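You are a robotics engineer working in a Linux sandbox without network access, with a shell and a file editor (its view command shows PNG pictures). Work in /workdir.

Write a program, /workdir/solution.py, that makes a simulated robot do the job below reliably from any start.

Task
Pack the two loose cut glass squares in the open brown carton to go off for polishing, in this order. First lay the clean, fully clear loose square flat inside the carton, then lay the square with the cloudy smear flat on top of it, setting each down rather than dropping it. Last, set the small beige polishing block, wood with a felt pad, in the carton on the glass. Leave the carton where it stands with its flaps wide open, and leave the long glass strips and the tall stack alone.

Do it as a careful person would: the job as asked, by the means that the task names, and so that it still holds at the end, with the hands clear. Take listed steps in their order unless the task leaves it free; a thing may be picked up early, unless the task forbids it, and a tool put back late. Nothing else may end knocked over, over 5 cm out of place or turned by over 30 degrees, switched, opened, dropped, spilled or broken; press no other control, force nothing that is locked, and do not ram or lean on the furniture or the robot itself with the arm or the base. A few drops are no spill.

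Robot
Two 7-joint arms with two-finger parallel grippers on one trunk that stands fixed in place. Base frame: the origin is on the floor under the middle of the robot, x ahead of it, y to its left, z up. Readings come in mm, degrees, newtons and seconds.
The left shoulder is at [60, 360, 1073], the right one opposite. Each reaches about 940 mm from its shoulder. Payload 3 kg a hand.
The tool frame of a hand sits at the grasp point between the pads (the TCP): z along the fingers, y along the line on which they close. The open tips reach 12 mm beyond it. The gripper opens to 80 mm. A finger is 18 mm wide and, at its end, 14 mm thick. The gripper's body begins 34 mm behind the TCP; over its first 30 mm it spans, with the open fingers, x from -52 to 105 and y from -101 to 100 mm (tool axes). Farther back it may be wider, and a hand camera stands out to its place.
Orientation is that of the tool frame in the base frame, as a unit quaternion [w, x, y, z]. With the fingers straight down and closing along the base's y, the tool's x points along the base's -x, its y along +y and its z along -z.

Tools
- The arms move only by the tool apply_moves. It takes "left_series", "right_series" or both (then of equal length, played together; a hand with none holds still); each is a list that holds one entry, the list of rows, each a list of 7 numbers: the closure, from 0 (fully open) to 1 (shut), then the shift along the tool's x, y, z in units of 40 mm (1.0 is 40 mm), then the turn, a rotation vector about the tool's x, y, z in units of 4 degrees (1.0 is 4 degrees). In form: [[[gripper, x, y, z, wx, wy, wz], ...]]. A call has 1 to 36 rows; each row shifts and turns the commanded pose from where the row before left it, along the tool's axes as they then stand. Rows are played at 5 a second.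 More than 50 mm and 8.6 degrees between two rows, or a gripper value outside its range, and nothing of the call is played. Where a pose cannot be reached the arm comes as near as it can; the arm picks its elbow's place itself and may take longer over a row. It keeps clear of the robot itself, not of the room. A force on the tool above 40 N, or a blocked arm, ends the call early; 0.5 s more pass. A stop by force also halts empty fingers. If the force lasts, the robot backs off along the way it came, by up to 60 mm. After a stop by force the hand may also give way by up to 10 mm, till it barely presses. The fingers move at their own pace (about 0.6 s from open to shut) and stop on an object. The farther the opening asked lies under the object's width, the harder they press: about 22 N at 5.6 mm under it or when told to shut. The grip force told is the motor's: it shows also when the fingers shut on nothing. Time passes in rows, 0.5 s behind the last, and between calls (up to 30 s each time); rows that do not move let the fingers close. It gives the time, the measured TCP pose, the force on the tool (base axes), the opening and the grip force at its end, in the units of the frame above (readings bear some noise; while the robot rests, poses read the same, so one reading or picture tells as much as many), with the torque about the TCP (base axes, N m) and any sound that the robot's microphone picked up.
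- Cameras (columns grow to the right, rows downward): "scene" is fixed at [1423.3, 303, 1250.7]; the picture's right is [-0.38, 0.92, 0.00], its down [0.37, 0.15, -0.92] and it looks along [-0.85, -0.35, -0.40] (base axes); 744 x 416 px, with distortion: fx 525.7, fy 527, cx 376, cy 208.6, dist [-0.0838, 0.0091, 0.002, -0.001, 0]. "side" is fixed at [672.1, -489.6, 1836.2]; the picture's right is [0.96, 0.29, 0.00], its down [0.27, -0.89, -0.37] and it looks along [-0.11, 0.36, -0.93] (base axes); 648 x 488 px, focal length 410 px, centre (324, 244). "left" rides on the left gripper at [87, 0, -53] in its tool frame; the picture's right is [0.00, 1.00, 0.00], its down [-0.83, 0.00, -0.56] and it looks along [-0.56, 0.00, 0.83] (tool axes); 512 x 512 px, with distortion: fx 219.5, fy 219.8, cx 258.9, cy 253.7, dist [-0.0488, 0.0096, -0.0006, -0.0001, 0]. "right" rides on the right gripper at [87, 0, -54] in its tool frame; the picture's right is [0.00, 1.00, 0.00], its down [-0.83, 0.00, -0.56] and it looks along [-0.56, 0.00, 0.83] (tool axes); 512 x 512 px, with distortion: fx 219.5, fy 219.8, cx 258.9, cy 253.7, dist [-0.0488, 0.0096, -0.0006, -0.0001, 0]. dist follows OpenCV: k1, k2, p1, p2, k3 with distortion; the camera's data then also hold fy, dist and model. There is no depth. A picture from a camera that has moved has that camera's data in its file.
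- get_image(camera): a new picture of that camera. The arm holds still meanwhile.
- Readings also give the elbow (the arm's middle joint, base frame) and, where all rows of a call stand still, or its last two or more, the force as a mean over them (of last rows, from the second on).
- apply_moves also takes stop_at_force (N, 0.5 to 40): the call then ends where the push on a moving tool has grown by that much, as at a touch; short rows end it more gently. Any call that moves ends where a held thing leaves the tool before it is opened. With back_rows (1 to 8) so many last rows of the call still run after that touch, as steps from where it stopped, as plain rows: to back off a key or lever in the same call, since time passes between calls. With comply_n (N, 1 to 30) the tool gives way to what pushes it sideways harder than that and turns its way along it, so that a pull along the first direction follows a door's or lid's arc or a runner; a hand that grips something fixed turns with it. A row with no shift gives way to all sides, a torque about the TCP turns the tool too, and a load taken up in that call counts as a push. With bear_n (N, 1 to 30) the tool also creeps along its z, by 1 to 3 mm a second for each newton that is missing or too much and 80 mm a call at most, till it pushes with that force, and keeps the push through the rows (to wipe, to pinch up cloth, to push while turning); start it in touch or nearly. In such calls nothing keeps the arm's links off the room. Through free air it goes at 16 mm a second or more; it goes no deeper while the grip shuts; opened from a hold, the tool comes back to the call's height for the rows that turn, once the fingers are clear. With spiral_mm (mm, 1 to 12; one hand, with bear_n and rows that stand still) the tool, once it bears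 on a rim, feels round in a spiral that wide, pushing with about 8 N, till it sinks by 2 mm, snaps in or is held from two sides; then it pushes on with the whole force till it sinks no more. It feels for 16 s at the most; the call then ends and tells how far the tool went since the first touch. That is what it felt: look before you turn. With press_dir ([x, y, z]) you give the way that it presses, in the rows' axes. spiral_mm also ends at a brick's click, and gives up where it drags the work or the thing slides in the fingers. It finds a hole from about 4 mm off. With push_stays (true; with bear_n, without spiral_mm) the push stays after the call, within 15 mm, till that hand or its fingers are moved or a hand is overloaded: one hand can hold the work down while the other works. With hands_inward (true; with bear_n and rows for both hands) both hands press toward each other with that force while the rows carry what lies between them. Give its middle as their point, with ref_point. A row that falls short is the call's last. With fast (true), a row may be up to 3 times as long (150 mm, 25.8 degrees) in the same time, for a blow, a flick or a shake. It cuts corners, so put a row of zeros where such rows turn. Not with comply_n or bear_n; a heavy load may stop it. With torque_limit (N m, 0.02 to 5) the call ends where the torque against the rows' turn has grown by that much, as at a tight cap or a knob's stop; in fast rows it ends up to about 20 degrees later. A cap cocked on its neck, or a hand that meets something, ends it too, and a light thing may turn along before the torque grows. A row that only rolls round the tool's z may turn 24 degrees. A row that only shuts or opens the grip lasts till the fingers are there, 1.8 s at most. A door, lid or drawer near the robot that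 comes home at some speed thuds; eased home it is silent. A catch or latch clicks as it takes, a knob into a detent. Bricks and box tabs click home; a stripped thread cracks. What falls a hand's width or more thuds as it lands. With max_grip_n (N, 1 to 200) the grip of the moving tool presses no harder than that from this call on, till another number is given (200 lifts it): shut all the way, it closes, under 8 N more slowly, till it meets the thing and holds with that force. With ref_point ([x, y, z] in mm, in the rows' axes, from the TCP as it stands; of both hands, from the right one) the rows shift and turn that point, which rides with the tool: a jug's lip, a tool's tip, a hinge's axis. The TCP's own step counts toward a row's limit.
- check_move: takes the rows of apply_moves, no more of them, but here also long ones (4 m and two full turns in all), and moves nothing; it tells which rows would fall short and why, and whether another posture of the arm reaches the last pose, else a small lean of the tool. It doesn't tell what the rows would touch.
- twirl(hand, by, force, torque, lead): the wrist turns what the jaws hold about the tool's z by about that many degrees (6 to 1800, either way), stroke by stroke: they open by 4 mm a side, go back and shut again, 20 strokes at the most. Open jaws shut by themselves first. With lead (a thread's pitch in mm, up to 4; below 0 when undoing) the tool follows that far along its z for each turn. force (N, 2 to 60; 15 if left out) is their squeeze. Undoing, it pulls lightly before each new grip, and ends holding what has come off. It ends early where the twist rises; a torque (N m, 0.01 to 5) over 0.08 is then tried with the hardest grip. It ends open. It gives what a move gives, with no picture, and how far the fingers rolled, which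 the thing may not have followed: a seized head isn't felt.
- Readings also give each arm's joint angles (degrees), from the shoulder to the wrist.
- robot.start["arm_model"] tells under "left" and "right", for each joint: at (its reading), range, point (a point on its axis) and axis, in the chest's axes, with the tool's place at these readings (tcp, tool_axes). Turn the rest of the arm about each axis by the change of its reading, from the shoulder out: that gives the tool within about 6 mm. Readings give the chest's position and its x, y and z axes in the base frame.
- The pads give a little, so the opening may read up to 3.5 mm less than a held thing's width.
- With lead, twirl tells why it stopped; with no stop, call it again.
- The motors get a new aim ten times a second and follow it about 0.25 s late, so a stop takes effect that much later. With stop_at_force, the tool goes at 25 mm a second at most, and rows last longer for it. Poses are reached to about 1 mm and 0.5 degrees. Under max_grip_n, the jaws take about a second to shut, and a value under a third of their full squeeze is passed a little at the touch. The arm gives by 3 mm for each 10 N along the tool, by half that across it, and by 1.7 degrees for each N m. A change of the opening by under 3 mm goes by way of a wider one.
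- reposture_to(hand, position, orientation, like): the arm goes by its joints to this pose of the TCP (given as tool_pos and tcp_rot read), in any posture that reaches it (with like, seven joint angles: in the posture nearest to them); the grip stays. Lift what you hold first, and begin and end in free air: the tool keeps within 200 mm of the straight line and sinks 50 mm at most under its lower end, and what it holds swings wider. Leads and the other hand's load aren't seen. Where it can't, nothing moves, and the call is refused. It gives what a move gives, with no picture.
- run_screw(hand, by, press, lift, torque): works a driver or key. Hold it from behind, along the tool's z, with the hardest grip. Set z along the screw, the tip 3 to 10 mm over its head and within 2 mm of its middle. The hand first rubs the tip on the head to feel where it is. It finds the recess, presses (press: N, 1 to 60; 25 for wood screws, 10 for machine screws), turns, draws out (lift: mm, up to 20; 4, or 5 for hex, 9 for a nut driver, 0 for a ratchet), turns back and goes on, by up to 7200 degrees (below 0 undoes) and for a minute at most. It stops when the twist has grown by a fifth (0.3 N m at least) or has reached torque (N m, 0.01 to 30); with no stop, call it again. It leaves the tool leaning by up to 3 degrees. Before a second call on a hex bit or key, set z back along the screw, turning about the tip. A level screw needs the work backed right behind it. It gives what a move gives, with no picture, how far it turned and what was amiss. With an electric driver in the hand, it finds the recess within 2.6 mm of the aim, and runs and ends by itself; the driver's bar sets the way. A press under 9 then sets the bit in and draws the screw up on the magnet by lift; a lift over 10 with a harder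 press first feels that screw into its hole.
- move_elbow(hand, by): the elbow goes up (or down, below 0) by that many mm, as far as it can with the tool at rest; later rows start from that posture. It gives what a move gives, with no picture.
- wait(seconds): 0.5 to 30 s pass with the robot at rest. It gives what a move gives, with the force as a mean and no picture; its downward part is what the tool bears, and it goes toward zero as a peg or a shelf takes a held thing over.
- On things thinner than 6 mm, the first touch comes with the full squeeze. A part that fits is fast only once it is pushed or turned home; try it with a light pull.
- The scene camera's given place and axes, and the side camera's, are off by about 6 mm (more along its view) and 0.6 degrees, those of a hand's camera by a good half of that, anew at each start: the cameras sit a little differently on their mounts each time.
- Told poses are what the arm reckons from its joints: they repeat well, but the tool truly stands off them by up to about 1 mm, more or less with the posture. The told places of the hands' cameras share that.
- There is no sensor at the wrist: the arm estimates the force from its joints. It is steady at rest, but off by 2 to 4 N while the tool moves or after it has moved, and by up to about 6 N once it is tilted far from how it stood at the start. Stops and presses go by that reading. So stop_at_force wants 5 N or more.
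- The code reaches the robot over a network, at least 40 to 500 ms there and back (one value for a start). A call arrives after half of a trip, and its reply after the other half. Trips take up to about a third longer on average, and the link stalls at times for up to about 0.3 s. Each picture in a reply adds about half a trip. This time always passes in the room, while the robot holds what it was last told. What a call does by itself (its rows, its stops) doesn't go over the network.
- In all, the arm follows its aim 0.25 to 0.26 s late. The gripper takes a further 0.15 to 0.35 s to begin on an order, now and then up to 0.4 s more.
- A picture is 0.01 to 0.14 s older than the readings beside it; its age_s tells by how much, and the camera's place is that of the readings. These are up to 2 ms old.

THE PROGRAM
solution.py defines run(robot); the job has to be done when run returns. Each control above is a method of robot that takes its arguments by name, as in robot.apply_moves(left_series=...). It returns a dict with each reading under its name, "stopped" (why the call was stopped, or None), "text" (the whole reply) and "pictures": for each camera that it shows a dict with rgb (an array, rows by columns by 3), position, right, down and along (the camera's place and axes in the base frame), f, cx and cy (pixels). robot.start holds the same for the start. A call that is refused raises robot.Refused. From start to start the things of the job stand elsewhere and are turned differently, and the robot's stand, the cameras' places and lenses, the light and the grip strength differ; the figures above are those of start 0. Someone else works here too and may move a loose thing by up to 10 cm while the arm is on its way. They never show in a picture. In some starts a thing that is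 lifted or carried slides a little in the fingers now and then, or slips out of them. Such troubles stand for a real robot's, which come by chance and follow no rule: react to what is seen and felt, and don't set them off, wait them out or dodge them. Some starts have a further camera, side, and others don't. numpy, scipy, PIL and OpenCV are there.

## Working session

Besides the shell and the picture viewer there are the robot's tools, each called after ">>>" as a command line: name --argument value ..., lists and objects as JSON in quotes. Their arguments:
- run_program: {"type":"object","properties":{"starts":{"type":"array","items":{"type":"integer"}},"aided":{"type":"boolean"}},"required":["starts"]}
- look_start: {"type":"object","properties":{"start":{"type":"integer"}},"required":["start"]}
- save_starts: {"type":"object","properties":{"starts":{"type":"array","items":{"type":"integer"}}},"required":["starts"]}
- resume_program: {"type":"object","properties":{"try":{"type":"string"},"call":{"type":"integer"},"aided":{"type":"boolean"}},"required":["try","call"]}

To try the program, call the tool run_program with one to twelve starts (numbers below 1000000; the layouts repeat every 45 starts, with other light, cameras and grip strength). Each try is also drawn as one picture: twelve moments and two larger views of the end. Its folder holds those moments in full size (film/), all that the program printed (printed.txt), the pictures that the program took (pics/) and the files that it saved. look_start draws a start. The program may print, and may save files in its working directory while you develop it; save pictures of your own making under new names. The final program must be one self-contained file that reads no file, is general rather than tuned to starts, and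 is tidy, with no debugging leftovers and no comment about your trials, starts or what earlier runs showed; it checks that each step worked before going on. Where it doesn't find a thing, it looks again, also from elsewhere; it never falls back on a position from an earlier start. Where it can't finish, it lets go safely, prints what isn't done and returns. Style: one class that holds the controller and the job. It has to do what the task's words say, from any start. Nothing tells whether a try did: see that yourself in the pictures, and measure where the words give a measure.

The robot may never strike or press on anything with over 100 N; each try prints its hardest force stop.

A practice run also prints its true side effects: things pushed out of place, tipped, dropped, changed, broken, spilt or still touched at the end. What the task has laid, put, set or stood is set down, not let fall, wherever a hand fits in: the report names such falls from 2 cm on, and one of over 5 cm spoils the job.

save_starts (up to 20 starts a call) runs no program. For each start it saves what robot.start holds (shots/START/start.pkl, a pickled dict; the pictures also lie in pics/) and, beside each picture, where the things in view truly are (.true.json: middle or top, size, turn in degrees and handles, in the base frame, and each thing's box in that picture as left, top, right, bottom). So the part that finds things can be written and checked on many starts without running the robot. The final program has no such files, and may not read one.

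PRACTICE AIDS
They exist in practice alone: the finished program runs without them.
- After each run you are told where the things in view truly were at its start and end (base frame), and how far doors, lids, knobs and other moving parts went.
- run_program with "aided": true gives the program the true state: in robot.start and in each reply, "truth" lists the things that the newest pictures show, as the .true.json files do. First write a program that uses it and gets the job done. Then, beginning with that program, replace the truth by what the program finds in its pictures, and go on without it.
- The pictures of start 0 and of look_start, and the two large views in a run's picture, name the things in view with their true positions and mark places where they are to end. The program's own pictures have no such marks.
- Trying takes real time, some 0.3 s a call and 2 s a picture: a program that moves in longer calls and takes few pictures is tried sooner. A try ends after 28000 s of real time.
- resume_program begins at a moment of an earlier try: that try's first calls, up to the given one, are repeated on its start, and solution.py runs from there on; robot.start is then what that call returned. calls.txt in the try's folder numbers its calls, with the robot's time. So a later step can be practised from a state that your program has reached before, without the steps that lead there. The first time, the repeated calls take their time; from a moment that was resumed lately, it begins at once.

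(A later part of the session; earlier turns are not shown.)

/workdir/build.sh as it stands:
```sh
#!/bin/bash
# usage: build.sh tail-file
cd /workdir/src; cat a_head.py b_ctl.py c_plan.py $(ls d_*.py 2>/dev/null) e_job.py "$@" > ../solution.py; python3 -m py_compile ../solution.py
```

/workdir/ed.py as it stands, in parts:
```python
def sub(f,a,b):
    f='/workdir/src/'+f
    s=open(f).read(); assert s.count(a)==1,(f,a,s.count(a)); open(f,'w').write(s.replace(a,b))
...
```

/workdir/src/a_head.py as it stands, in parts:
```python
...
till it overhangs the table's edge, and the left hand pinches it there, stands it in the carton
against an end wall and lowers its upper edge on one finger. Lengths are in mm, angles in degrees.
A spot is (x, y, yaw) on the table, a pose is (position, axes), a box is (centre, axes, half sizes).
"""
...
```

```bash
cd /workdir && sed -n 520,900p solution.py
```

```text
            room = clearance(position, axes, hand_boxes(self.block_opening() - 2), obstacles)
            stretch, last_joint = self.stretch('left', position[..., :2, :], axes[..., :2, :, :])
            costs.append(3 * excess(margin - 5 * bool(self.tips), np.minimum(room.min(-1), column.min(-1)))
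                         + 3 * excess(stretch.max(-1), REACH + 5 - margin) + 0.1 * excess(np.abs(last_joint[:, 0] + 45), 120))
        return np.array(costs)

    def setting_way(self, along, depth, pitch, ahead, aside, yaw, tip, rock, back_x, back_y):
        """Hand poses from the block touching down upward, the block's poses there, and how far it then settles.

        It goes on the glass; one that has fallen goes on the free spot of the table till it stands upright there.
        """
        spot, floor = (self.free_spot, 0) if self.tips else (self.carton + self.end * Z, FLOOR + 2 * PANE)
        attitude = turn(Z, spot[2] + yaw) @ turn(Y, tip) @ turn(X, rock)
        height = np.abs(attitude[..., 2, :]) @ self.block[2]
        centre = np.r_[spot[:2], self.top + floor] + apply(turn(Z, spot[2]), vec(ahead, aside, height))
        centre = centre[..., None, :] + np.array([0, 0.3, 0.6, 1])[:, None] * vec(back_x, back_y, 80)[..., None, :]
        attitude = np.broadcast_to(attitude[..., None, :, :], centre.shape + (3,))
        offset, axes = self.block_grip(along, depth, pitch)
        return (centre + apply(attitude, offset[..., None, :]), attitude @ axes[..., None, :, :],
                centre, attitude, 0 if self.tips else height - BLOCK[2] / 2)

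    def plan_setting(self, pickable):
        """The cost and the parameters of setting_way that leave the block least to settle, if asked with a grip that can
        take it where it lies. A block that has no room for its quarter turn is first only moved."""
        obstacles = self.obstacles(with_block=False) + [self.on_table(self.carton, [140, 124, FLOOR + 2 * PANE])]
        half = self.block[2]
        block, ground = box([0, 0, 0], 2 * half), box(-(half[2] + 44) * Z, [600, 600, 100])

        def cost(*values):
            along, depth, pitch, ahead, aside, _, _, rock, back_x, back_y = values
            position, axes, centre, attitude, settle = self.setting_way(*values)
            room = np.minimum(clearance(position, axes, hand_boxes(self.block_opening(9)), obstacles),
                              clearance(centre, attitude, [block], obstacles[1:-1]) - 1.5).min(-1)
            stretch, last_joint = self.stretch('left', position, axes)
            grip = self.block_grip(along, depth, pitch)
            palm = clearance(*grip, hand_boxes(0)[:5], [block, ground])
            total = (settle + 5 * excess(3, np.minimum(room, palm)) + 3 * excess(stretch.max(-1), REACH)
                     + 0.03 * excess(stretch.max(-1), 690) + 1.2 * excess(8, depth) + 0.03 * np.abs(pitch)
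                     + 0.1 * np.abs(along) + 0.2 * np.abs(rock) + 0.03 * np.hypot(ahead - 8, aside)
                     + 0.02 * np.hypot(back_x, back_y) + 0.02 * excess(np.abs(last_joint[:, 0] + 45), 100)
                     + 0.4 * excess(10, room) * bool(self.tips))
            return total + self.picking_costs(np.zeros((len(along), 3)), grip).min(0) if pickable else total

        if self.tips:
            choices = [(10 * (tip == 0), [(yaw - 15, yaw + 15), (tip, tip), (0, 0)]) for yaw in (90, 270) for tip in self.tips]
        else:
            choices = [(0, [(yaw - 35, yaw + 35), (-32, 32), (-12, 12)]) for yaw in range(30, 360, 60)]
        grips = [(-0.71 * half[0], 0.71 * half[0]), (1, 12), (-50, 50)]
        plans = [(handicap, minimise(cost, grips + [(-18, 30), (-25, 25)] + attitudes + [(-50, 20), (-40, 40)], 50, 80))
                 for handicap, attitudes in choices]
        return min(plans, key=lambda entry: entry[0] + entry[1][0])[1]

    def plan_block_slide(self, grip):
        """Hand positions, attitude and opening with which to draw the block to where this grip can take it.

        Both finger tips press on it; where there is no room for that, one finger of the open, tilted hand does.
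        """
        obstacles = self.obstacles(with_block=False)
        centre, attitude, half = self.block
        t = np.linspace(0, 1, 7)[:, None]

        def way(opening, along, across, yaw, pitch, roll, via_x, via_y, end_x, end_y):
            via, end = vec(via_x, via_y, 0)[..., None, :], vec(end_x, end_y, 0)[..., None, :]
            shifts = np.concatenate([t * via, via + t[1:] * end], -2)
            axes = turn(Z, yaw) @ turn(X, roll) @ turn(Y, pitch) @ DOWN
            lowest = -np.tanh(40 * axes[..., 2, :]) * vec(9, opening / 2 + 14, TIP)
            position = centre + apply(attitude, vec(along, across, half[2])) - apply(axes, lowest)
            return position[..., None, :] + shifts, axes, shifts

        def cost(opening, along, across, yaw, pitch, roll, *legs):
            position, axes, shifts = way(opening, along, across, yaw, pitch, roll, *legs)
            position = np.concatenate([position, position[:, :1] + 50 * Z], 1)
            axes = np.broadcast_to(axes[:, None], position.shape + (3,))
            room = clearance(position, axes, hand_boxes(opening[0]), obstacles)
            lane = clearance(centre + shifts, np.broadcast_to(attitude, shifts.shape + (3,)),
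                             [box([0, 0, 0], 2 * half)], obstacles[1:])
            stretch, last_joint = self.stretch('left', position, axes)
            picking = self.picking_costs(shifts[:, -1], grip, 18).min(0)
            return (0.3 * picking + 3 * excess(6, room.min(-1)) + 0.3 * excess(20, room).mean(-1)
                    + 3 * excess(np.minimum(20, lane[:, :1] + 0.2 * norm(shifts)), lane).max(-1)
                    + 3 * excess(stretch.max(-1), REACH) + excess(self.edge + 80, centre[0] + shifts[..., 0]).max(-1)
                    + 0.02 * (np.hypot(*legs[:2]) + np.hypot(*legs[2:])) + 0.05 * np.hypot(pitch, roll)
                    + 0.1 * np.hypot(along, across) + opening / 20 + 0.02 * excess(np.abs(last_joint[:, 0] + 45), 80))

        touches, plans = [], []
        along, across = np.outer(half[:2] - 12.5, [-1, 1])
        for opening, rolls, share in ((10, (0, 0), 0), (80, (4, 35), 1), (80, (-35, -4), 1)):
            for yaw in (0, 90, 180, 270):
                bounds = np.array([(opening,) * 2, along, share * across, (yaw - 50, yaw + 50), (-45, 50), rolls])
                touches.append((*minimise(cost, [*bounds] + [(0, 0)] * 4, 30, 30), bounds))
        for _, found, bounds in sorted(touches, key=lambda entry: entry[0])[:4]:
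            near = np.clip(found[:6, None] + [-8, 8], bounds[:, :1], bounds[:, 1:])
            plans.append(minimise(cost, [*near] + 2 * ([(-40, 40)] * 2 if self.tips else [(-200, 60), (-180, 180)]), 50, 60))
        _, found = min(plans, key=lambda entry: entry[0])
        position, axes, _ = way(*found)
        return position[::6], axes, found[0]

    # ------------------------------------------------------------------ cameras

    def look(self, hand):
        picture = self.call('get_image', camera=hand)['pictures'][hand]
        position, axes = self.pose(hand)
        told = np.column_stack([picture['right'], picture['down'], picture['along']])
        self.mount.setdefault(hand, ((picture['position'] - position) @ axes, axes.T @ told))
        return self.with_maps(dict(picture, hand=hand, pose=(position, axes), opening=self.readings[hand + '_opening']))

    def with_maps(self, view):
        """Adds the maps that things are found in. Most are blank where the hand itself shows."""
        red, green, blue = cv2.split((view['rgb'] * self.balance[view['hand']]).astype(np.float32) + 6)
        grey = (red + green + blue) / 3
        teal, yellow = (green - red) / grey, (green - blue) / grey
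        shown = np.ones_like(grey)
        shown[int(0.77 * len(grey)):] = np.nan
        self.blank(view, shown, hand_boxes(view['opening'])[-6:], *view['pose'], 4)
        return dict(view, whole=np.log(grey), green=np.clip(teal / 0.25, 0, 1), band=np.maximum(green - red, -10),
                    grey=np.log(grey) * shown, teal=teal * shown, yellow=yellow * shown,
                    brown=np.clip(np.minimum((yellow - teal) / 0.5, yellow / 0.2), 0, 1) * shown)

    def blank(self, view, values, parts, position, axes, margin):
        for centre, attitude, half in parts:
            corners = self.project(view, position + (centre + CORNERS * (half + margin) @ attitude.T) @ axes.T)
            cv2.fillConvexPoly(values, cv2.convexHull(corners.astype(np.int32)), np.nan)

    def camera(self, view):
        (position, axes), (offset, attitude) = view['pose'], self.mount[view['hand']]
        return position + axes @ offset, axes @ attitude

    def project(self, view, points):
        position, axes = self.camera(view)
        local = ((points - position) @ axes).astype(np.float32)
        x, y = np.clip(np.moveaxis(local[..., :2] / np.maximum(local[..., 2:], 1e-3), -1, 0), -3, 3)
        k1, k2, p1, p2, k3 = map(float, view.get('dist', [0] * 5))
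        r = x * x + y * y
        gain = 1 + r * (k1 + r * (k2 + r * k3)) + 2 * p1 * y + 2 * p2 * x
        return np.stack([view['f'] * (x * gain + p2 * r) + view['cx'],
                         view.get('fy', view['f']) * (y * gain + p1 * r) + view['cy']], -1)

    def sample(self, view, name, points):
        """A map's values where these points show; not a number where they don't."""
        pixels = self.project(view, points)
        rows = pixels.reshape(len(pixels), -1, 2)
        return cv2.remap(view[name], rows, None, cv2.INTER_LINEAR, borderValue=np.nan).reshape(pixels.shape[:-1])

    def texture(self, view, points):
        """The fine pattern of brightness at a grid of points, with even contrast."""
        values = self.sample(view, 'grey', points)
        detail = cv2.GaussianBlur(values, (7, 7), 0.8) - cv2.blur(np.nan_to_num(values), (7, 7))
        return detail / np.sqrt(cv2.GaussianBlur(np.nan_to_num(detail) ** 2, None, 4) + 1e-5)

    def match_texture(self, views):
        """For pairs of views, the rays (in camera axes) that meet at the same bits of the table."""
        points = grid(AREA, 1.5, self.top)
        matches = []
        for (a, first), (b, second) in combinations([(view, self.texture(view, points)) for view in views], 2):
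            pairs = []
            for i, j in product(*(range(30, size - 30, 24) for size in first.shape)):
                patch, field = first[i - 18:i + 19, j - 18:j + 19], second[i - 28:i + 29, j - 28:j + 29]
                if np.isnan(patch).any() or np.isnan(field).any():
                    continue
                scores = cv2.matchTemplate(field, patch, cv2.TM_CCOEFF_NORMED)
                u, v = np.unravel_index(scores.argmax(), scores.shape)
                if scores[u, v] > 0.4 and 0 < min(u, v) and max(u, v) < 20:
                    offset = [u + summit(scores[u - 1:u + 2, v]) - 10, v + summit(scores[u, v - 1:v + 2]) - 10, 0]
                    pairs.append([points[i, j], points[i, j] + 1.5 * np.array(offset)])
            if pairs:
                matches.append([(view, (seen - self.camera(view)[0]) @ self.camera(view)[1])
                                for view, seen in zip((a, b), np.swapaxes(pairs, 0, 1))])
        return matches

    def place_camera(self, view):
        """Finds where a camera sits from the outer edges and the tips of its open hand's dark pads."""
        sides, ones = np.array([[1], [-1]]), np.ones(8)
        edges = np.concatenate([vec(9, 48.9 * sides, np.linspace(-3, 6, 8)), vec(9, sides * np.linspace(42.5, 47, 8), 8.9)])
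        outward = np.concatenate([vec(0, sides * ones, 0), vec(0, 0 * sides, ones)])
        position, axes = view['pose']

        def cost(*shift):
            points = edges - vec(*shift)[:, None, None]
            return sum(-np.sign(reach) * self.sample(view, 'whole', position + (points + reach * outward) @ axes.T).mean((1, 2))
                       for reach in (-1.4, -0.6, 0.6, 1.4))
        return minimise(cost, [(-11, 11)] * 3, 60, 40)[1]

    def calibrate(self, views):
        """Finds the table's height, as the level at which the views agree, and how the cameras sit. Tells if it could."""
        def agreement(height):
            textures = [self.texture(view, grid(AREA, 5, height)) for view in views]
            return sum(np.nansum(a * b) for a, b in combinations(textures, 2))

        def adopt(values):
            self.top = values[6]
            for hand, twist in zip(HANDS, values[:6].reshape(2, 3)):
                self.mount[hand] = self.mount[hand][0], before[hand][1] @ Rotation.from_rotvec(np.radians(twist)).as_matrix()

        def misfit(values):
            adopt(values)
            parts = [values[:6]]
            for pair in matches:
                ends = []
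                for view, rays in pair:
                    position, axes = self.camera(view)
                    rays = rays @ axes.T
                    ends.append(position + rays * (self.top - position[2]) / rays[:, 2:])
                parts.append((ends[0] - ends[1])[:, :2].ravel())
            return np.concatenate(parts)

        for first in (True, False):
            for hand in HANDS:
                shift = np.median([self.place_camera(view) for view in views if view['hand'] == hand], 0)
                self.mount[hand] = self.mount[hand][0] + shift, self.mount[hand][1]
            if first:
                self.top = max(self.shoulder['left'][2] - np.arange(150, 450, 5.0), key=agreement)
            before, matches = dict(self.mount), self.match_texture(views)
            if sum(len(pair[0][1]) for pair in matches) < 100:
                return False
            adopt(least_squares(misfit, np.r_[np.zeros(6), self.top], loss='soft_l1', f_scale=0.8).x)
        for hand in HANDS:
            tints = np.array([[view[name][::4, ::4] for view in views if view['hand'] == hand] for name in ('teal', 'yellow')])
            teal, yellow = np.median(tints[:, np.abs(tints).max(0) < 0.12], -1)
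            self.balance[hand] = self.balance[hand] * [1 + teal, 1, 1 + yellow]
        return True

    def contrast(self, views, name, parts, position, axes, reaches):
        """How sharply a map falls off across the edges of boxes at an array of poses, less what is missing inside."""
        inside, outside = (position[:, None] + points @ np.swapaxes(axes, 1, 2) for points in probes(parts, reaches))
        total = 0
        for view in views:
            within, beyond = self.sample(view, name, inside), self.sample(view, name, outside)
            total += np.nan_to_num(within - beyond).mean(-1) - 0.3 * np.nan_to_num(1 - within).mean(-1)
        return total / len(views)

    def fit_spot(self, views, name, parts, guess, shift, twist):
        """The spot near a guess at which boxes match a map best, and the score of that match."""
        for reaches, spread in (([4, 10], [shift, shift, twist]), ([1, 2.5], [6, 6, 6])):
            def cost(x, y, yaw):
                return -self.contrast(views, name, parts, vec(x, y, self.top), turn(Z, yaw), reaches)
            score, guess = minimise(cost, np.column_stack([guess - spread, guess + spread]), 30, 22)
        return guess, -score

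    def densest(self, views, name, height, size, veto=2):
        """The place on the table above which most views show most of a map; a view that doesn't counts veto times."""
        points = grid((self.edge + 20, *AREA[1:]), 5, self.top + height)
        layers = np.array([self.sample(view, name, points) for view in views])
        votes = (np.nan_to_num(layers) - veto * np.nan_to_num(1 - layers)).sum(0)
        votes = ndimage.gaussian_filter(np.maximum(votes, 0), size / 5, mode='constant')
        return np.r_[points.reshape(-1, 3)[votes.argmax(), :2], 0]

    def without(self, views, parts, spot):
        """The views, blank where a thing stands in the way."""
        for view in views:
            shown = np.ones_like(view['grey'])
            self.blank(view, shown, parts, np.r_[spot[:2], self.top], turn(Z, spot[2]), 3)
            yield {**view, **{name: view[name] * shown for name in ('grey', 'teal', 'yellow', 'brown')}}

    def plan_view(self, views, name, points):
        """A map at a grid of points, the nearest views counting most."""
        values = np.array([self.sample(view, name, points) for view in views])
        weights = np.array([(300 / norm(points - self.camera(view)[0])) ** 2 for view in views]) * np.isfinite(values)
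        return ((np.nan_to_num(values) * weights).sum(0) / (weights.sum(0) + 1e-9)).astype(np.float32)

    def find_edge(self, views):
        """The table's near edge is the sharpest change of colour ahead of the robot."""
        points = grid((AREA[0], 700, -450, 450), 1, self.top)
        profile = np.median(self.plan_view(views, 'teal', points), 1)
        return points[2 + np.abs(profile[4:] - profile[:-4]).argmax(), 0, 0]

    def square_candidates(self, views, area):
        """Spots where four green lines form a square and end at its corners, with the strength of the faintest."""
        step = SIDE / 72
        points = grid(area, step, self.top + PANE / 2)
        teal = self.plan_view(views, 'teal', points)
        size = int(np.hypot(*teal.shape)) + 100
        best, best_yaw = np.zeros_like(teal), np.zeros_like(teal)
        for yaw in np.arange(0, 90, 2.0):
            warp = cv2.getRotationMatrix2D((teal.shape[1] / 2, teal.shape[0] / 2), -yaw, 1)
            warp[:, 2] += (size - np.array(teal.shape[::-1])) / 2
            turned = cv2.warpAffine(teal, warp, (size, size))
            sides = []
            for axis in (0, 1):
                lines = ndimage.uniform_filter1d(turned, 21, axis)
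                ridge = np.clip(lines - np.maximum(np.roll(lines, 3, 1 - axis), np.roll(lines, -3, 1 - axis)), -0.01, 0.04)
                line, near = (ndimage.maximum_filter1d(ridge, width, 1 - axis) for width in (3, 9))
                side = ((line + np.roll(line, 21, axis) + np.roll(line, -21, axis)) / 3
                        - 0.8 * np.maximum(np.roll(near, 52, axis), np.roll(near, -52, axis)))
                sides += [np.roll(side, across, 1 - axis) for across in (36, -36)]
            score = (np.sum(sides, 0) - np.max(sides, 0)) / 3
            score = cv2.warpAffine(score, warp, teal.shape[::-1], flags=cv2.WARP_INVERSE_MAP | cv2.INTER_LINEAR)
            best_yaw[score > best] = yaw
            best = np.maximum(best, score)
        peaks = np.argwhere((best == ndimage.maximum_filter(best, 61)) & (best > 0.002))
        return sorted(((best[i, j], np.r_[points[i, j, :2], best_yaw[i, j]]) for i, j in peaks), key=lambda entry: -entry[0])

    def fit_square(self, view, guess, spread=(5, 5, 4)):
        """The spot near a guess where a square's green outline shows best, and how well each side shows, faintest first."""
        outward = apply(turn(Z, [0, 90, 180, 270]), X)[:, None]
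        outline = outward * SIDE / 2 + np.cross(Z, outward) * np.linspace(-48, 48, 17)[:, None] + Z * PANE / 2

        def sides(x, y, yaw):
            total = 0
            for reach in (1.2, 3.5):
                on, out, within = (self.sample(view, 'teal', vec(x, y, self.top)[:, None, None]
                                               + apply(turn(Z, yaw)[:, None, None], outline + shift * outward))
                                   for shift in (0, reach, -reach))
                ridge = np.clip(on - (out + within) / 2, -0.05, 0.15)
                total += np.nansum(ridge, -1) / np.maximum(np.isfinite(ridge).sum(-1), 8)
            return total / 2
        _, spot = minimise(lambda *where: -np.sqrt(np.maximum(sides(*where), 0) + 0.002).sum(-1),
                           np.column_stack([guess - spread, guess + spread]), 24, 20)
        return spot, np.sort(sides(*spot[:, None])[0])

    def runs_on(self, view, spot):
        """Whether green lines run on past two corners of a square, as they do at the end of a scored strip."""
        outward = apply(turn(Z, spot[2] + 90 * np.arange(4)), X)[:, None, None, None]
        along = np.array([1, -1])[:, None, None, None] * (SIDE / 2 + np.linspace(10, 70, 20))[:, None, None]
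        points = np.cross(Z, outward) * along + outward * (SIDE / 2 + np.arange(-9, 10))[:, None]
        teal = self.sample(view, 'teal', np.r_[spot[:2], self.top + PANE / 2] + points)
        ridges = np.nan_to_num(teal[..., 3:-3] - np.maximum(teal[..., 6:], teal[..., :-6]))
        return np.sum(np.median(ridges, -2).max(-1) > 0.02) >= 2

    def square_name(self, view, spot):
        """Tells the squares apart by how much paler and yellower the middle is than the rim; None if they don't both show."""
        ring = apply(turn(Z, spot[2] + np.arange(0, 360, 10.0)), X)
        square = ring / np.abs(ring @ turn(Z, spot[2])).max(-1, keepdims=True)
        points = np.r_[spot[:2], self.top + PANE] + np.array([8 * ring, 16 * ring, 44 * square, 48 * square])
        paler, yellower = (np.median(self.sample(view, name, points).reshape(2, -1), -1) @ [1, -1]
                           for name in ('grey', 'yellow'))
        return None if np.isnan(paler) else ORDER[int(yellower > 0.017 and paler > 0.05)]

    def find_strips(self, views):
        """Boxes round the green lines that belong to no loose square."""
        points = grid((self.edge + 8, 950, *AREA[2:]), 1.5, self.top + PANE / 2)
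        teal = cv2.GaussianBlur(self.plan_view(views, 'teal', points), None, 1.3)
        lines = cv2.morphologyEx(teal, cv2.MORPH_TOPHAT, np.ones((9, 9))) > 0.022
        for spot in self.squares.values():
            lines &= np.abs((points - np.r_[spot[:2], 0]) @ turn(Z, spot[2]))[..., :2].max(-1) > SIDE / 2 + 7
        labels, _ = ndimage.label(lines, np.ones((3, 3)))
        strips = []
        for index, where in enumerate(ndimage.find_objects(labels), 1):
            centre, size, yaw = cv2.minAreaRect(points[where][labels[where] == index, :2].astype(np.float32))
            if max(size) > 50:
                strips.append(self.on_table([*centre, yaw], [*size, PANE]))
        return strips

    def band_widths(self, view, rays):
        """How wide the green band that starts between the fingers looks along rays in the tool's middle plane."""
        step = 0.002
        points = self.camera(view)[0] + 100 * (rays[:, None] + np.arange(-0.24, 0.24, step)[:, None] * Y) @ view['pose'][1].T
        green = np.nan_to_num(self.sample(view, 'green', points))
        patches, _ = ndimage.label(ndimage.binary_opening(cv2.blur(green, (3, 3)) > 0.5, np.ones((3, 7))))
        between = patches[40:70, 60:-60]
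        band = patches == np.bincount(between[between > 0], minlength=2)[1:].argmax() + 1
        slopes = ndimage.gaussian_filter(np.nan_to_num(self.sample(view, 'band', points)), (2, 1.5), (0, 1))
        near = ndimage.maximum_filter1d(band, 9, 1)
        near[:, [0, -1]] = False
        sides = np.clip([(slopes * near).argmax(1), (slopes * near).argmin(1)], 1, band.shape[1] - 2)
        first, second = (side + summit([slopes[np.arange(len(rays)), side + k] for k in (-1, 0, 1)]) for side in sides)
        rough = step * band.sum(1)
        return np.select([rough < 0.024, rough < 0.14], [0, step * np.maximum(second - first, 1)], np.nan)

    def measure_grip(self, view, plan):
        """The lean, offset and bite of the pinched square. It shows edge on, as a band that is wider where it is nearer."""
        eye = self.mount['left'][0] * [1, 0, 1]
        rays = apply(turn(Y, np.arange(-np.degrees(np.arctan2(eye[0] - 22, -34 - eye[2])), 14, 0.25)), Z)
        widths = self.band_widths(view, rays)
        planned = np.array([plan['lean'], plan['offset'], plan['bite']])

        def cost(lean, offset, bite, gain):
            position, attitude = square_grip(plan['roll'], lean, offset, bite)
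            origin, directions = (position + attitude @ eye)[:, None, :2], (rays @ np.swapaxes(attitude, 1, 2))[..., :2] + 1e-9
            enter = ((-np.sign(directions) * SIDE / 2 - origin) / directions).max(-1)
            leave = ((np.sign(directions) * SIDE / 2 - origin) / directions).min(-1)
            expected = np.where(enter < leave, gain[:, None] * PANE / np.maximum(enter, 10), 0)
            misfit = np.nanmean(np.minimum(np.abs(expected - widths), np.where(expected * widths > 0, 0.006, 0.015)), -1)
            return 1e4 * misfit + np.abs(vec(lean, offset, bite) - planned) @ [1, 0.7, 0.7] + 35 * np.abs(gain - 1)

        bounds = np.column_stack([planned - [25, 20, 25], planned + [25, 20, 10]])
        return minimise(cost, [*bounds, (0.88, 1.12)], 30, 45)[1][:3]

    # ------------------------------------------------------------------ finding things

    def overlook(self, hand, nearer=0):
        """Three views of one side of the table."""
```

```bash
cd /workdir && sed -n 900,1318p solution.py
```

```text
        """Three views of one side of the table."""
        views = []
        for x, y, z, yaw in OVERLOOKS[hand]:
            self.swing(hand, self.chest + [x - nearer, y, z], turn(Z, yaw + nearer / 3) @ DOWN, 80)
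            views.append(self.look(hand))
        return views

    def bearing(self, hand, spot):
        return heading(spot[:2] - self.shoulder[hand][:2])

    def look_at(self, hand, spot, yaw, aside=0):
        """A view of a spot from above, along yaw or turned aside. The hand leans outward as far as its reach demands."""
        bearing = self.bearing(hand, spot)
        last_joint = np.clip(wrap(HANDS[hand] * (yaw - bearing) + 45) - 45, ROLL_RANGE[0] + 20, ROLL_RANGE[1] - 20)
        last_joint -= np.copysign(aside, last_joint + 45)
        axes = turn(Z, bearing) @ turn(Y, -np.arange(0, 44, 3.0)) @ turn(Z, HANDS[hand] * last_joint) @ DOWN
        position = np.r_[spot[:2], self.top] - apply(axes, self.mount[hand][0] + (300 if hand == 'left' else 200) * GAZE)
        index = np.argmin(excess(self.stretch(hand, position, axes)[0], REACH - 15))
        self.swing(hand, position[index], axes[index], 80)
        return self.look(hand)

    def find_table(self):
        """Views of the table from both hands, with the cameras calibrated on them."""
        for nearer in (0, 70):
            views = self.overlook('right', nearer) + self.overlook('left', nearer)
            if self.calibrate(views):
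                return [self.with_maps(view) for view in views]
        raise RuntimeError('the table was not found')

    def survey(self):
        """Finds the table and what stands on it."""
        views = self.find_table()
        self.edge = self.find_edge(views)
        self.find_carton(views[3:])
        guess = self.densest(views[3:], 'green', 60, 30)
        self.stack, score = self.fit_spot(views[3:], 'green', [box(STACK * Z / 2, STACK)], guess, 75, 45)
        self.fixtures = [self.on_table(self.stack, STACK + 8)] if score > 0.03 else []
        self.find_block(views[3:])
        self.find_squares(views, set(ORDER[:2]))
        self.fixtures += self.find_strips(self.unhidden(views))

    def unhidden(self, views):
        """The views without the carton and the stack."""
        views = self.without(views, carton_shape(), self.carton)
        return list(self.without(views, [box(STACK * Z / 2, STACK + 12)], self.stack))

    def find_carton(self, views):
        for nearer in (70, None):
            guess = self.densest(views, 'brown', 70, 65)
            spot, score = max((self.fit_spot(views, 'brown', carton_shape(), guess, shift, 90) for shift in (50, 120)),
                              key=lambda entry: entry[1])
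            if score > 0.05:
                break
            if nearer is None:
                raise RuntimeError('the carton was not found')
            views = self.overlook('left', nearer)
        self.carton = spot if self.carton is None else np.r_[spot[:2], self.carton[2] + wrap(spot[2] - self.carton[2], 180)]

    def block_in(self, views):
        views = self.unhidden(views)
        return self.fit_spot(views, 'brown', WOOD, self.densest(views, 'brown', 22, 15), 45, 90)

    def find_block(self, views):
        for nearer in (0, 70, None):
            spot, score = self.block_in(views)
            if score > (0.04 if len(views) > 1 else 0.1):
                self.block = self.on_table(spot, BLOCK)
                return
            if nearer is None:
                raise RuntimeError('the block was not found')
            views = self.overlook('left', nearer)

    def block_is_there(self, view):
        """Whether a close view agrees with where the upright block was, as far as no flap hides it."""
        centre, axes, half = self.block
        face = centre + grid((-40, 41, -22, 23), 4, half[2]) @ axes.T
        spot, score = self.block_in([view])
        return bool(self.tips) or (np.mean(self.sample(self.unhidden([view])[0], 'brown', face) < 0.3) < 0.15
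                                   and (score < 0.2 or norm((spot - centre)[:2]) < 10))

    def block_match(self, view, centre, axes, reaches):
        """How well an array of the block's poses agrees with the edges in a view, and with what is wood and what is felt."""
        eye, pairs = self.camera(view)[0], np.array(probes(WOOD_AND_FELT, reaches))
        points = centre[:, None] + pairs[:, None] @ np.swapaxes(axes, 1, 2)
        origin = (eye - centre)[:, None] @ axes
        wood, felt = (first_hit(origin, pairs[:, None] - origin, part) for part in WOOD_AND_FELT)
        cover = np.min([first_hit(eye, points[0] - eye, part) for part in self.carton_boxes(self.carton)], 0)
        kind = (wood < felt) * 1 - (felt < wood)
        grey, brown = (self.sample(view, name, points) for name in ('grey', 'brown'))
        edge = np.minimum(1, np.abs(grey[0] - grey[1]) / 0.4 + np.abs(brown[0] - brown[1])) - 0.15
        wrong = np.select([kind > 0, kind < 0], [1 - brown, brown]).mean(0)
        return np.nan_to_num((np.minimum(wood, felt)[0] < cover + 0.02) * ((kind[0] != kind[1]) * edge - wrong)).mean(-1)

    def fit_fallen_block(self, views, guess):
        """The score and the pose of the block near a guess, on any of its faces or leaning on something."""
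        obstacles = self.obstacles(with_block=False)[1:]

        def pose(x, y, yaw, pitch, roll):
            axes = turn(Z, yaw) @ turn(Y, pitch) @ turn(X, roll)
            floor = self.top + (FLOOR + 2 * PANE) * self.in_carton(vec(x, y, 0))
            return vec(x, y, floor + np.abs(axes[..., 2, :]) @ BLOCK / 2), axes

        def cost(*values):
            centre, axes = pose(*values)
            room = clearance(centre, axes, [box([0, 0, 0], BLOCK)], obstacles)
            tilt = np.degrees(np.arccos(np.minimum(1, np.abs(axes[:, 2]).max(-1))))
            unlikely = np.minimum(tilt, excess(room, 2)) + excess(-2, room) + 0.5 * np.minimum(tilt, 12)
            return 0.005 * unlikely - np.mean([self.block_match(view, centre, axes, reaches) for view in views], 0)

        attitudes = [(0, roll) for roll in range(0, 181, 45)] + [(45, 0), (90, 0), (45, 180)]
        fits = [(0, np.r_[guess[:2], yaw, attitude]) for yaw in (0, 90, 180, 270) for attitude in attitudes]
        for reaches, spread in (([4], [45, 45, 50, 8, 8]), ([1.5, 3], [10, 10, 12, 15, 15])):
            fits = [minimise(cost, np.column_stack([near - spread, near + spread]), 20, 25) for _, near in fits]
            fits = sorted(fits, key=lambda entry: entry[0])[:5]
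        return -fits[0][0], *pose(*fits[0][1])

    def find_fallen_block(self):
        """Looks for the block from three sides, on the table and in the carton, and notes how it lies."""
        views, fits = self.overlook('left'), [(0, None, None)]
        for guess in self.densest(self.unhidden(views), 'brown', 20, 15, veto=0), self.carton:
            with suppress(RuntimeError):
                close = [self.look_at('left', guess, self.bearing('left', guess) + aside) for aside in (60, -45, -150)]
                fits.append(self.fit_fallen_block(views + close, guess))
            if fits[-1][0] > 0.25:
                break
        score, centre, axes = max(fits, key=lambda entry: entry[0])
        if score < 0.14:
            raise RuntimeError('the block was not found')
        lie, tips = max(LIES, key=lambda entry: axes[2] @ entry[0][:, 2] + 0.25 * (entry[1] == (0,)))
        self.block = box(centre, BLOCK @ np.abs(lie), axes @ lie)
        self.astray = tips != (0,) or centre[2] > self.top + BLOCK[2] / 2 + 7
        self.tips = tips if self.astray else ()
        self.find_free_spot()

    def find_free_spot(self):
        points = grid((self.edge + 90, 800, 150, 650), 20, self.top).reshape(-1, 3)
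        room = np.min([norm(excess(np.abs((points - centre) @ axes), half))
                       for centre, axes, half in self.obstacles(with_block=False)[1:]], 0)
        best = points[np.argmax(np.minimum(room, 230) - 0.3 * norm(points - self.shoulder['left']))]
        self.free_spot = np.r_[best[:2], self.bearing('left', best)]

    def squares_in(self, view, near):
        """The loose squares that a close view shows round a spot, by name."""
        found = {}
        for score, spot in self.square_candidates([view], np.repeat(near[:2], 2) + [-190, 190, -190, 190])[:3]:
            spot, sides = self.fit_square(view, spot)
            name = self.square_name(view, spot)
            if name and score > 0.013 and sides[1] > 0.02 and not self.runs_on(view, spot):
                found.setdefault(name, spot)
        return found

    def find_squares(self, views, names):
        """Takes a close look at the likely places till the named squares are found."""
        missing = set(names)
        for nearer in (70, None):
            for _, spot in self.square_candidates(self.unhidden(views), (self.edge - 60, 950, -700, 700))[:4]:
                hand = 'left' if spot[1] > 60 else 'right'
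                found = self.squares_in(self.unhidden([self.look_at(hand, spot, 0)])[0], spot)
                self.squares.update({name: found[name] for name in missing & set(found)})
                missing -= set(found)
                if not missing:
                    return
            if nearer is None:
                raise RuntimeError(f'the {" and the ".join(sorted(missing))} could not be found')
            views = self.overlook('right', nearer) + self.overlook('left', nearer)

    def find_square(self, name):
        """Looks at a square where it last was, and all over the table if it is gone."""
        spot = self.squares.pop(name, None)
        for aside in () if spot is None else (0, 35):
            found = self.squares_in(self.look_at('right', spot, 0, aside), spot)
            self.squares.update({other: found[other] for other in found if other not in self.packed})
            if name in found:
                return
        self.find_squares(self.overlook('right') + self.overlook('left'), {name})

    def carton_in(self, view):
        """The carton's spot in a close view that may show a held square, or None if it isn't near where it was."""
        held = cv2.dilate((cv2.blur(view['green'], (3, 3)) > 0.4).astype(np.uint8), np.ones((7, 7)))
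        view = dict(view, brown=np.where(held, np.float32('nan'), view['brown']))
        spot, score = self.fit_spot([view], 'brown', carton_shape(), self.carton, 15, 8)
        return spot if score > 0.08 and norm((spot - self.carton)[:2]) < 13 else None

    def look_into_carton(self, aside):
        for _ in range(2):
            far = norm(self.carton[:2] - self.shoulder['left'][:2]) > 790
            yaw = self.bearing('left', self.carton) - 170 if far else self.carton[2] + self.end
            view = self.look_at('left', self.carton, yaw, aside)
            spot = self.carton_in(view)
            if spot is not None:
                self.carton = spot
                return view
            self.find_carton(self.overlook('left'))
        raise RuntimeError('the carton was not found')

    def shows_packed(self, view, name):
        """Whether a view shows a thing on the carton's floor.

        The clear square shows by its green edges, the other by its pale smear, the block as brown as bright as the smear.
        """
        points = np.r_[self.carton[:2], self.top] + grid((-68, 69, -60, 61), 1, FLOOR + PANE) @ turn(Z, self.carton[2]).T
        teal, yellow, grey = (self.sample(view, map_name, points) for map_name in ('teal', 'yellow', 'grey'))
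        if name == ORDER[0]:
            return np.sum(teal > -0.1) > 100
        if name == ORDER[1]:
            return ndimage.binary_opening(yellow - teal < 0.25, np.ones((15, 15))).sum() > 1200
        middle = np.s_[18:-18, 12:-12]
        return np.sum((yellow - teal > 0.4)[middle] & (grey[middle] > np.nanpercentile(grey[middle], 90) - 0.2)) > 1200

    # ------------------------------------------------------------------ the job

    def slide(self, hand, points, axes, opening, depth, is_there):
        """Sets the finger tips on a thing at the first pose and draws it along the others, aiming depth deeper.

        Returns how far the hand took it. A stop only ends the stroke, as a look follows anyway.
        """
        self.swing(hand, points[0] + 60 * Z, axes[0], opening)
        self.move(hand, points[0] + 8 * Z, step=18)
        if self.shift(hand, -13 * Z, step=1.5, stop_at_force=6) and is_there(self.look(hand)):
            drop = (self.pose(hand)[0] - points[0] - depth) * Z
            stroke = [(point + drop, attitude, None) for point, attitude in zip(points, axes)]
            with suppress(RuntimeError):
                self.follow(hand, stroke, step=6, spin=2, rest=1)
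        self.shift(hand, 55 * Z, step=15)
        return (self.pose(hand)[0] - points[0]) * [1, 1, 0]

    def bring_to_edge(self, name, plan):
        """Slides a square till it overhangs the table's edge as the planned pinch needs it."""
        def is_there(view):
            spot, sides = self.fit_square(view, way[0], (9, 9, 6))
            return false_alarm or sides[2] > 0.015 and norm((spot - way[0])[:2]) < 6

        way = None
        for _ in range(8):
            self.find_square(name)
            false_alarm = way is not None and norm(self.squares[name] - way[0]) < 3
            way = self.plan_slide(name, plan)
            if way is None:
                return self.park('right')
            self.squares[name] = way[0] + self.slide('right', *self.plan_touch(way), SPREAD, 6, is_there)
        raise RuntimeError(f'the {name} could not be slid to the edge')

    def check_hold(self, name):
        if abs(self.readings['left_opening'] + 0.5 - (self.block_opening(0) if name == 'block' else PANE)) > 2.5:
            raise RuntimeError(f'the {name} is not between the fingers')

    def pinch_square(self, name, plan):
        """Takes a square by the part that overhangs the table's edge."""
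        position, axes = self.pinch_pose(self.squares[name], plan)
        before = position - 50 * axes[:, 2]
        self.reposture('left', before + 190 * Z, axes, PINCH_POSTURE - [0, 0, 0, 0, 0, 0, plan['roll']])
        self.move('left', before, axes, 30, step=30)
        if self.move('left', position, step=10, stop_at_force=8):
            raise RuntimeError(f'the fingers met something on their way to the {name}')
        self.move('left', opening=0, rest=3)
        self.check_hold(name)

    def regrip(self, name, plan, view):
        """The plan for a square as it now lies in the fingers."""
        self.check_hold(name)
        cost, plan = self.plan_laying([plan['yaw']], [plan['roll']], self.measure_grip(view, plan))
        if cost > self.laying_cost + 45:
            raise RuntimeError(f'the {name} lies badly in the fingers')
        return plan

    def stand_square(self, name, plan):
        """Lowers the held square into the carton till its foot is on the floor, and returns the plan as it then is."""
        view = self.look('left')
        if self.carton_in(view) is None:
            raise RuntimeError('the carton is not where it was')
        plan = self.regrip(name, plan, view)
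        position, axes, _ = self.laying_way(**plan)
        self.way_back += [(position[i], axes[i], None) for i in range(3)]
        self.move('left', position[0], axes[0], step=15)
        touched = self.move('left', position[1], axes[1], step=5, spin=2, stop_at_force=6)
        self.check_hold(name)
        if touched:
            raise RuntimeError(f'the {name} met the rim')
        plan.update(zip(('lean', 'offset', 'bite'), self.measure_grip(self.look('left'), plan)))
        position, axes, _ = self.laying_way(**plan)
        ahead = turn(Z, plan['yaw']) @ X
        if not self.move('left', position[2] - 6 * ahead + 6 * Z, axes[2], step=5, spin=2, stop_at_force=6):
            rest_of_way = [(position[2] + 1.5 * ahead + rise * Z, None, None) for rise in (3, -1)]
            self.follow('left', rest_of_way, step=1.5, stop_at_force=6)
        self.check_hold(name)
        if self.pose('left')[0][2] > position[2, 2] + 16:
            raise RuntimeError(f'the {name} did not get down to the floor of the carton')
        return plan

    def lower_square(self, plan):
        """Lets the standing square's upper edge down on one finger."""
        position, axes, gap = self.laying_way(**plan)
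        position += turn(Z, plan['yaw']) @ X
        self.move('left', opening=gap[3], rest=2)
        self.way_back = []
        self.follow('left', zip(position[4:], axes[4:], gap[4:]), step=3, spin=2)
        self.shift('left', -10 * axes[-1][:, 2], step=1.5)

    def pack_square(self, name):
        """Slides a square to the edge, carries it over and lays it in the carton; both go in from the same end."""
        yaws = [self.carton[2] + self.end] if self.packed else [self.carton[2], self.carton[2] + 180]
        self.laying_cost, plan = self.plan_laying(yaws, (0, 180))
        self.end = plan['yaw'] - self.carton[2]
        self.park('left')
        self.bring_to_edge(name, plan)
        self.rolls_tried.append(plan['roll'])
        self.pinch_square(name, plan)
        self.way_back = way = self.square_carry(plan)
        self.follow('left', way[1:2], step=10)
        self.follow('left', way[2:6], rest=1)
        self.regrip(name, plan, self.look('left'))
        self.follow('left', way[6:], rest=1)
        self.lower_square(self.stand_square(name, plan))

    def reach_block(self):
        """Brings the open hand over the block, after drawing it out if it lies too tightly. Returns the plan and the lift."""
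        for _ in range(5):
            if self.astray:
                self.find_fallen_block()
            if not self.astray:
                self.find_block([self.look_at('left', self.block[0], heading(self.carton - self.block[0]))])
            (free_cost, free), (cost, plan) = self.plan_setting(pickable=False), self.plan_setting(pickable=True)
            if cost > free_cost + 5 and not self.in_carton(self.block[0]):
                points, axes, opening = self.plan_block_slide(self.block_grip(*free[:3]))
                shift = self.slide('left', points, [axes] * len(points), opening, 4, self.block_is_there)
                self.block = self.block[0] + shift, *self.block[1:]
                continue
            if cost > free_cost + 12:
                raise LookupError('the block fell into the carton, and the fingers have no room to take it up again')
            grip = self.block_grip(*plan[:3])
            position, axes = self.picking_way(0, grip, 180 * self.picking_costs(np.zeros((1, 3)), grip).argmin())
            self.swing('left', position[-1], axes[-1], self.block_opening())
            self.move('left', position[1], step=25, rest=1)
            if self.block_is_there(self.look('left')):
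                return plan, (position, axes)
            self.move('left', position[-1], step=25)
        raise RuntimeError('the block could not be reached')

    def pack_block(self, name):
        """Picks up the block and lowers it onto the glass till it touches. One that has fallen goes onto the table first."""
        plan, lift = self.reach_block()
        self.astray = True
        if self.move('left', lift[0][0], step=8, stop_at_force=8):
            raise RuntimeError('the fingers met something on their way to the block')
        self.move('left', opening=0, rest=3)
        self.way_back = way = self.block_carry(plan, lift)
        self.check_hold(name)
        self.follow('left', way[1:], step=25, rest=1)
        self.check_hold(name)
        position, axes, *_ = self.setting_way(*plan)
        descent = [(position[1], axes[1], None), (position[0] + 5 * Z, axes[0], None)]
        if not self.follow('left', descent, step=5, stop_at_force=6):
            self.move('left', position[0] - 2 * Z, axes[0], step=1.2, stop_at_force=6)
        self.check_hold(name)
        if self.pose('left')[0][2] > position[0, 2] + 20:
            raise RuntimeError('the block did not get all the way down')
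        self.move('left', opening=self.block_opening(9), rest=3)
        self.way_back, self.astray = [], bool(self.tips)
        self.follow('left', [(position[1], None, None), (position[-1], None, None)], step=10)

    def put_back(self):
        """Takes what the left hand still holds back the way that it came, and sets it down."""
        way, self.way_back = self.way_back, []
        if way and self.readings['left_opening'] > 2:
            nearest = np.argmin([norm(position - self.pose('left')[0]) for position, _, _ in way])
            with suppress(RuntimeError):
                self.follow('left', way[max(nearest - 1, 1):0:-1], step=20)
            self.shift('left', (way[0][0] - self.pose('left')[0] - 1) * Z, step=2, stop_at_force=6)
            self.move('left', opening=min(80, self.readings['left_opening'] + 22), rest=3)

    def withdraw(self):
        """Empties the hands and takes them back and up, clear of everything."""
        self.attempt(self.put_back)
        for hand in HANDS:
            position, axes = self.pose(hand)
            if position[2] < self.top + 110:
                for point in position - 30 * axes[:, 2], position - 50 * axes[:, 2] + 80 * Z:
                    self.attempt(self.move, hand, self.drawn_in(hand, point, axes, 0), step=15)
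        for hand in HANDS:
            if hand == 'right' or self.pose(hand)[0][1] < -50:
                self.attempt(self.park, hand)

    def is_packed(self, name):
        return any(self.shows_packed(self.look_into_carton(aside), name) for aside in (0, 40))

    def attempt(self, action, *arguments, **options):
        """The result of a step, or None if it failed."""
        try:
            return action(*arguments, **options)
        except RuntimeError as error:
            print(f'A step failed: {error}.')

    def pack(self, name):
        """Packs one thing, and tries again till the carton is seen to hold it."""
        self.rolls_tried = []
        for _ in range(8):
            self.attempt(self.pack_block if name == 'block' else self.pack_square, name)
            self.withdraw()
            if self.attempt(self.is_packed, name) and not self.astray:
                self.packed.append(name)
                self.squares.pop(name, None)
                return
        raise RuntimeError(f'the {name} could not be packed')

    def run(self):
        try:
            self.survey()
            self.look_into_carton(0)
            for name in ORDER:
                self.pack(name)
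        except (RuntimeError, LookupError) as error:
            print(f'Stopped, as {error}. Not packed: {", ".join(ORDER[len(self.packed):])}.')
        for hand in HANDS:
            with suppress(RuntimeError):
                self.park(hand)


def run(robot):
    Packer(robot).run()
```

```bash
cd /workdir && cat ed.py | head -30 && python3 - <<'EOF'
from ed import sub
sub('c_plan.py', '''        """The cost and the parameters of setting_way that leave the block least to settle, if asked with a grip that can
        take it where it lies. A block that has no room for its quarter turn is first only moved."""
''', '''        """The cost and the parameters of setting_way that leave the block least to settle.

        With pickable, the grip must also suit the block where it lies. One with no room for its quarter turn is only moved.
        """
''')
sub('a_head.py', '''against an end wall and lowers its upper edge on one finger. Lengths are in mm, angles in degrees.
A spot is''', '''against an end wall and lowers its upper edge on one finger. The left hand then sets the block on
the glass; should the block slip, it is looked for, stood on its felt again and picked anew.

Lengths are in mm, angles in degrees.
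A spot is''')
EOF
./build.sh z_final.py && sed -n 1,12p solution.py && python3 -c "import solution" && awk 'length>128' solution.py | wc -l && cp solution.py sol_v063.py
```

```text
def sub(f,a,b):
    f='/workdir/src/'+f
    s=open(f).read(); assert s.count(a)==1,(f,a,s.count(a)); open(f,'w').write(s.replace(a,b))
def between(f,a,b,new):
    f='/workdir/src/'+f
    s=open(f).read(); i=s.index(a); j=s.index(b,i+1) if b else len(s); open(f,'w').write(s[:i]+new+s[j:])
"""Packs the clear glass square, the smeared one and the polishing block into the open carton.

A square is too wide to span and too thin to pick off the table. So the right hand slides it
till it overhangs the table's edge, and the left hand pinches it there, stands it in the carton
against an end wall and lowers its upper edge on one finger. The left hand then sets the block on
the glass; should the block slip, it is looked for, stood on its felt again and picked anew.

Lengths are in mm, angles in degrees.
A spot is (x, y, yaw) on the table, a pose is (position, axes), a box is (centre, axes, half sizes).
"""
from contextlib import suppress
from itertools import combinations, product
0
```

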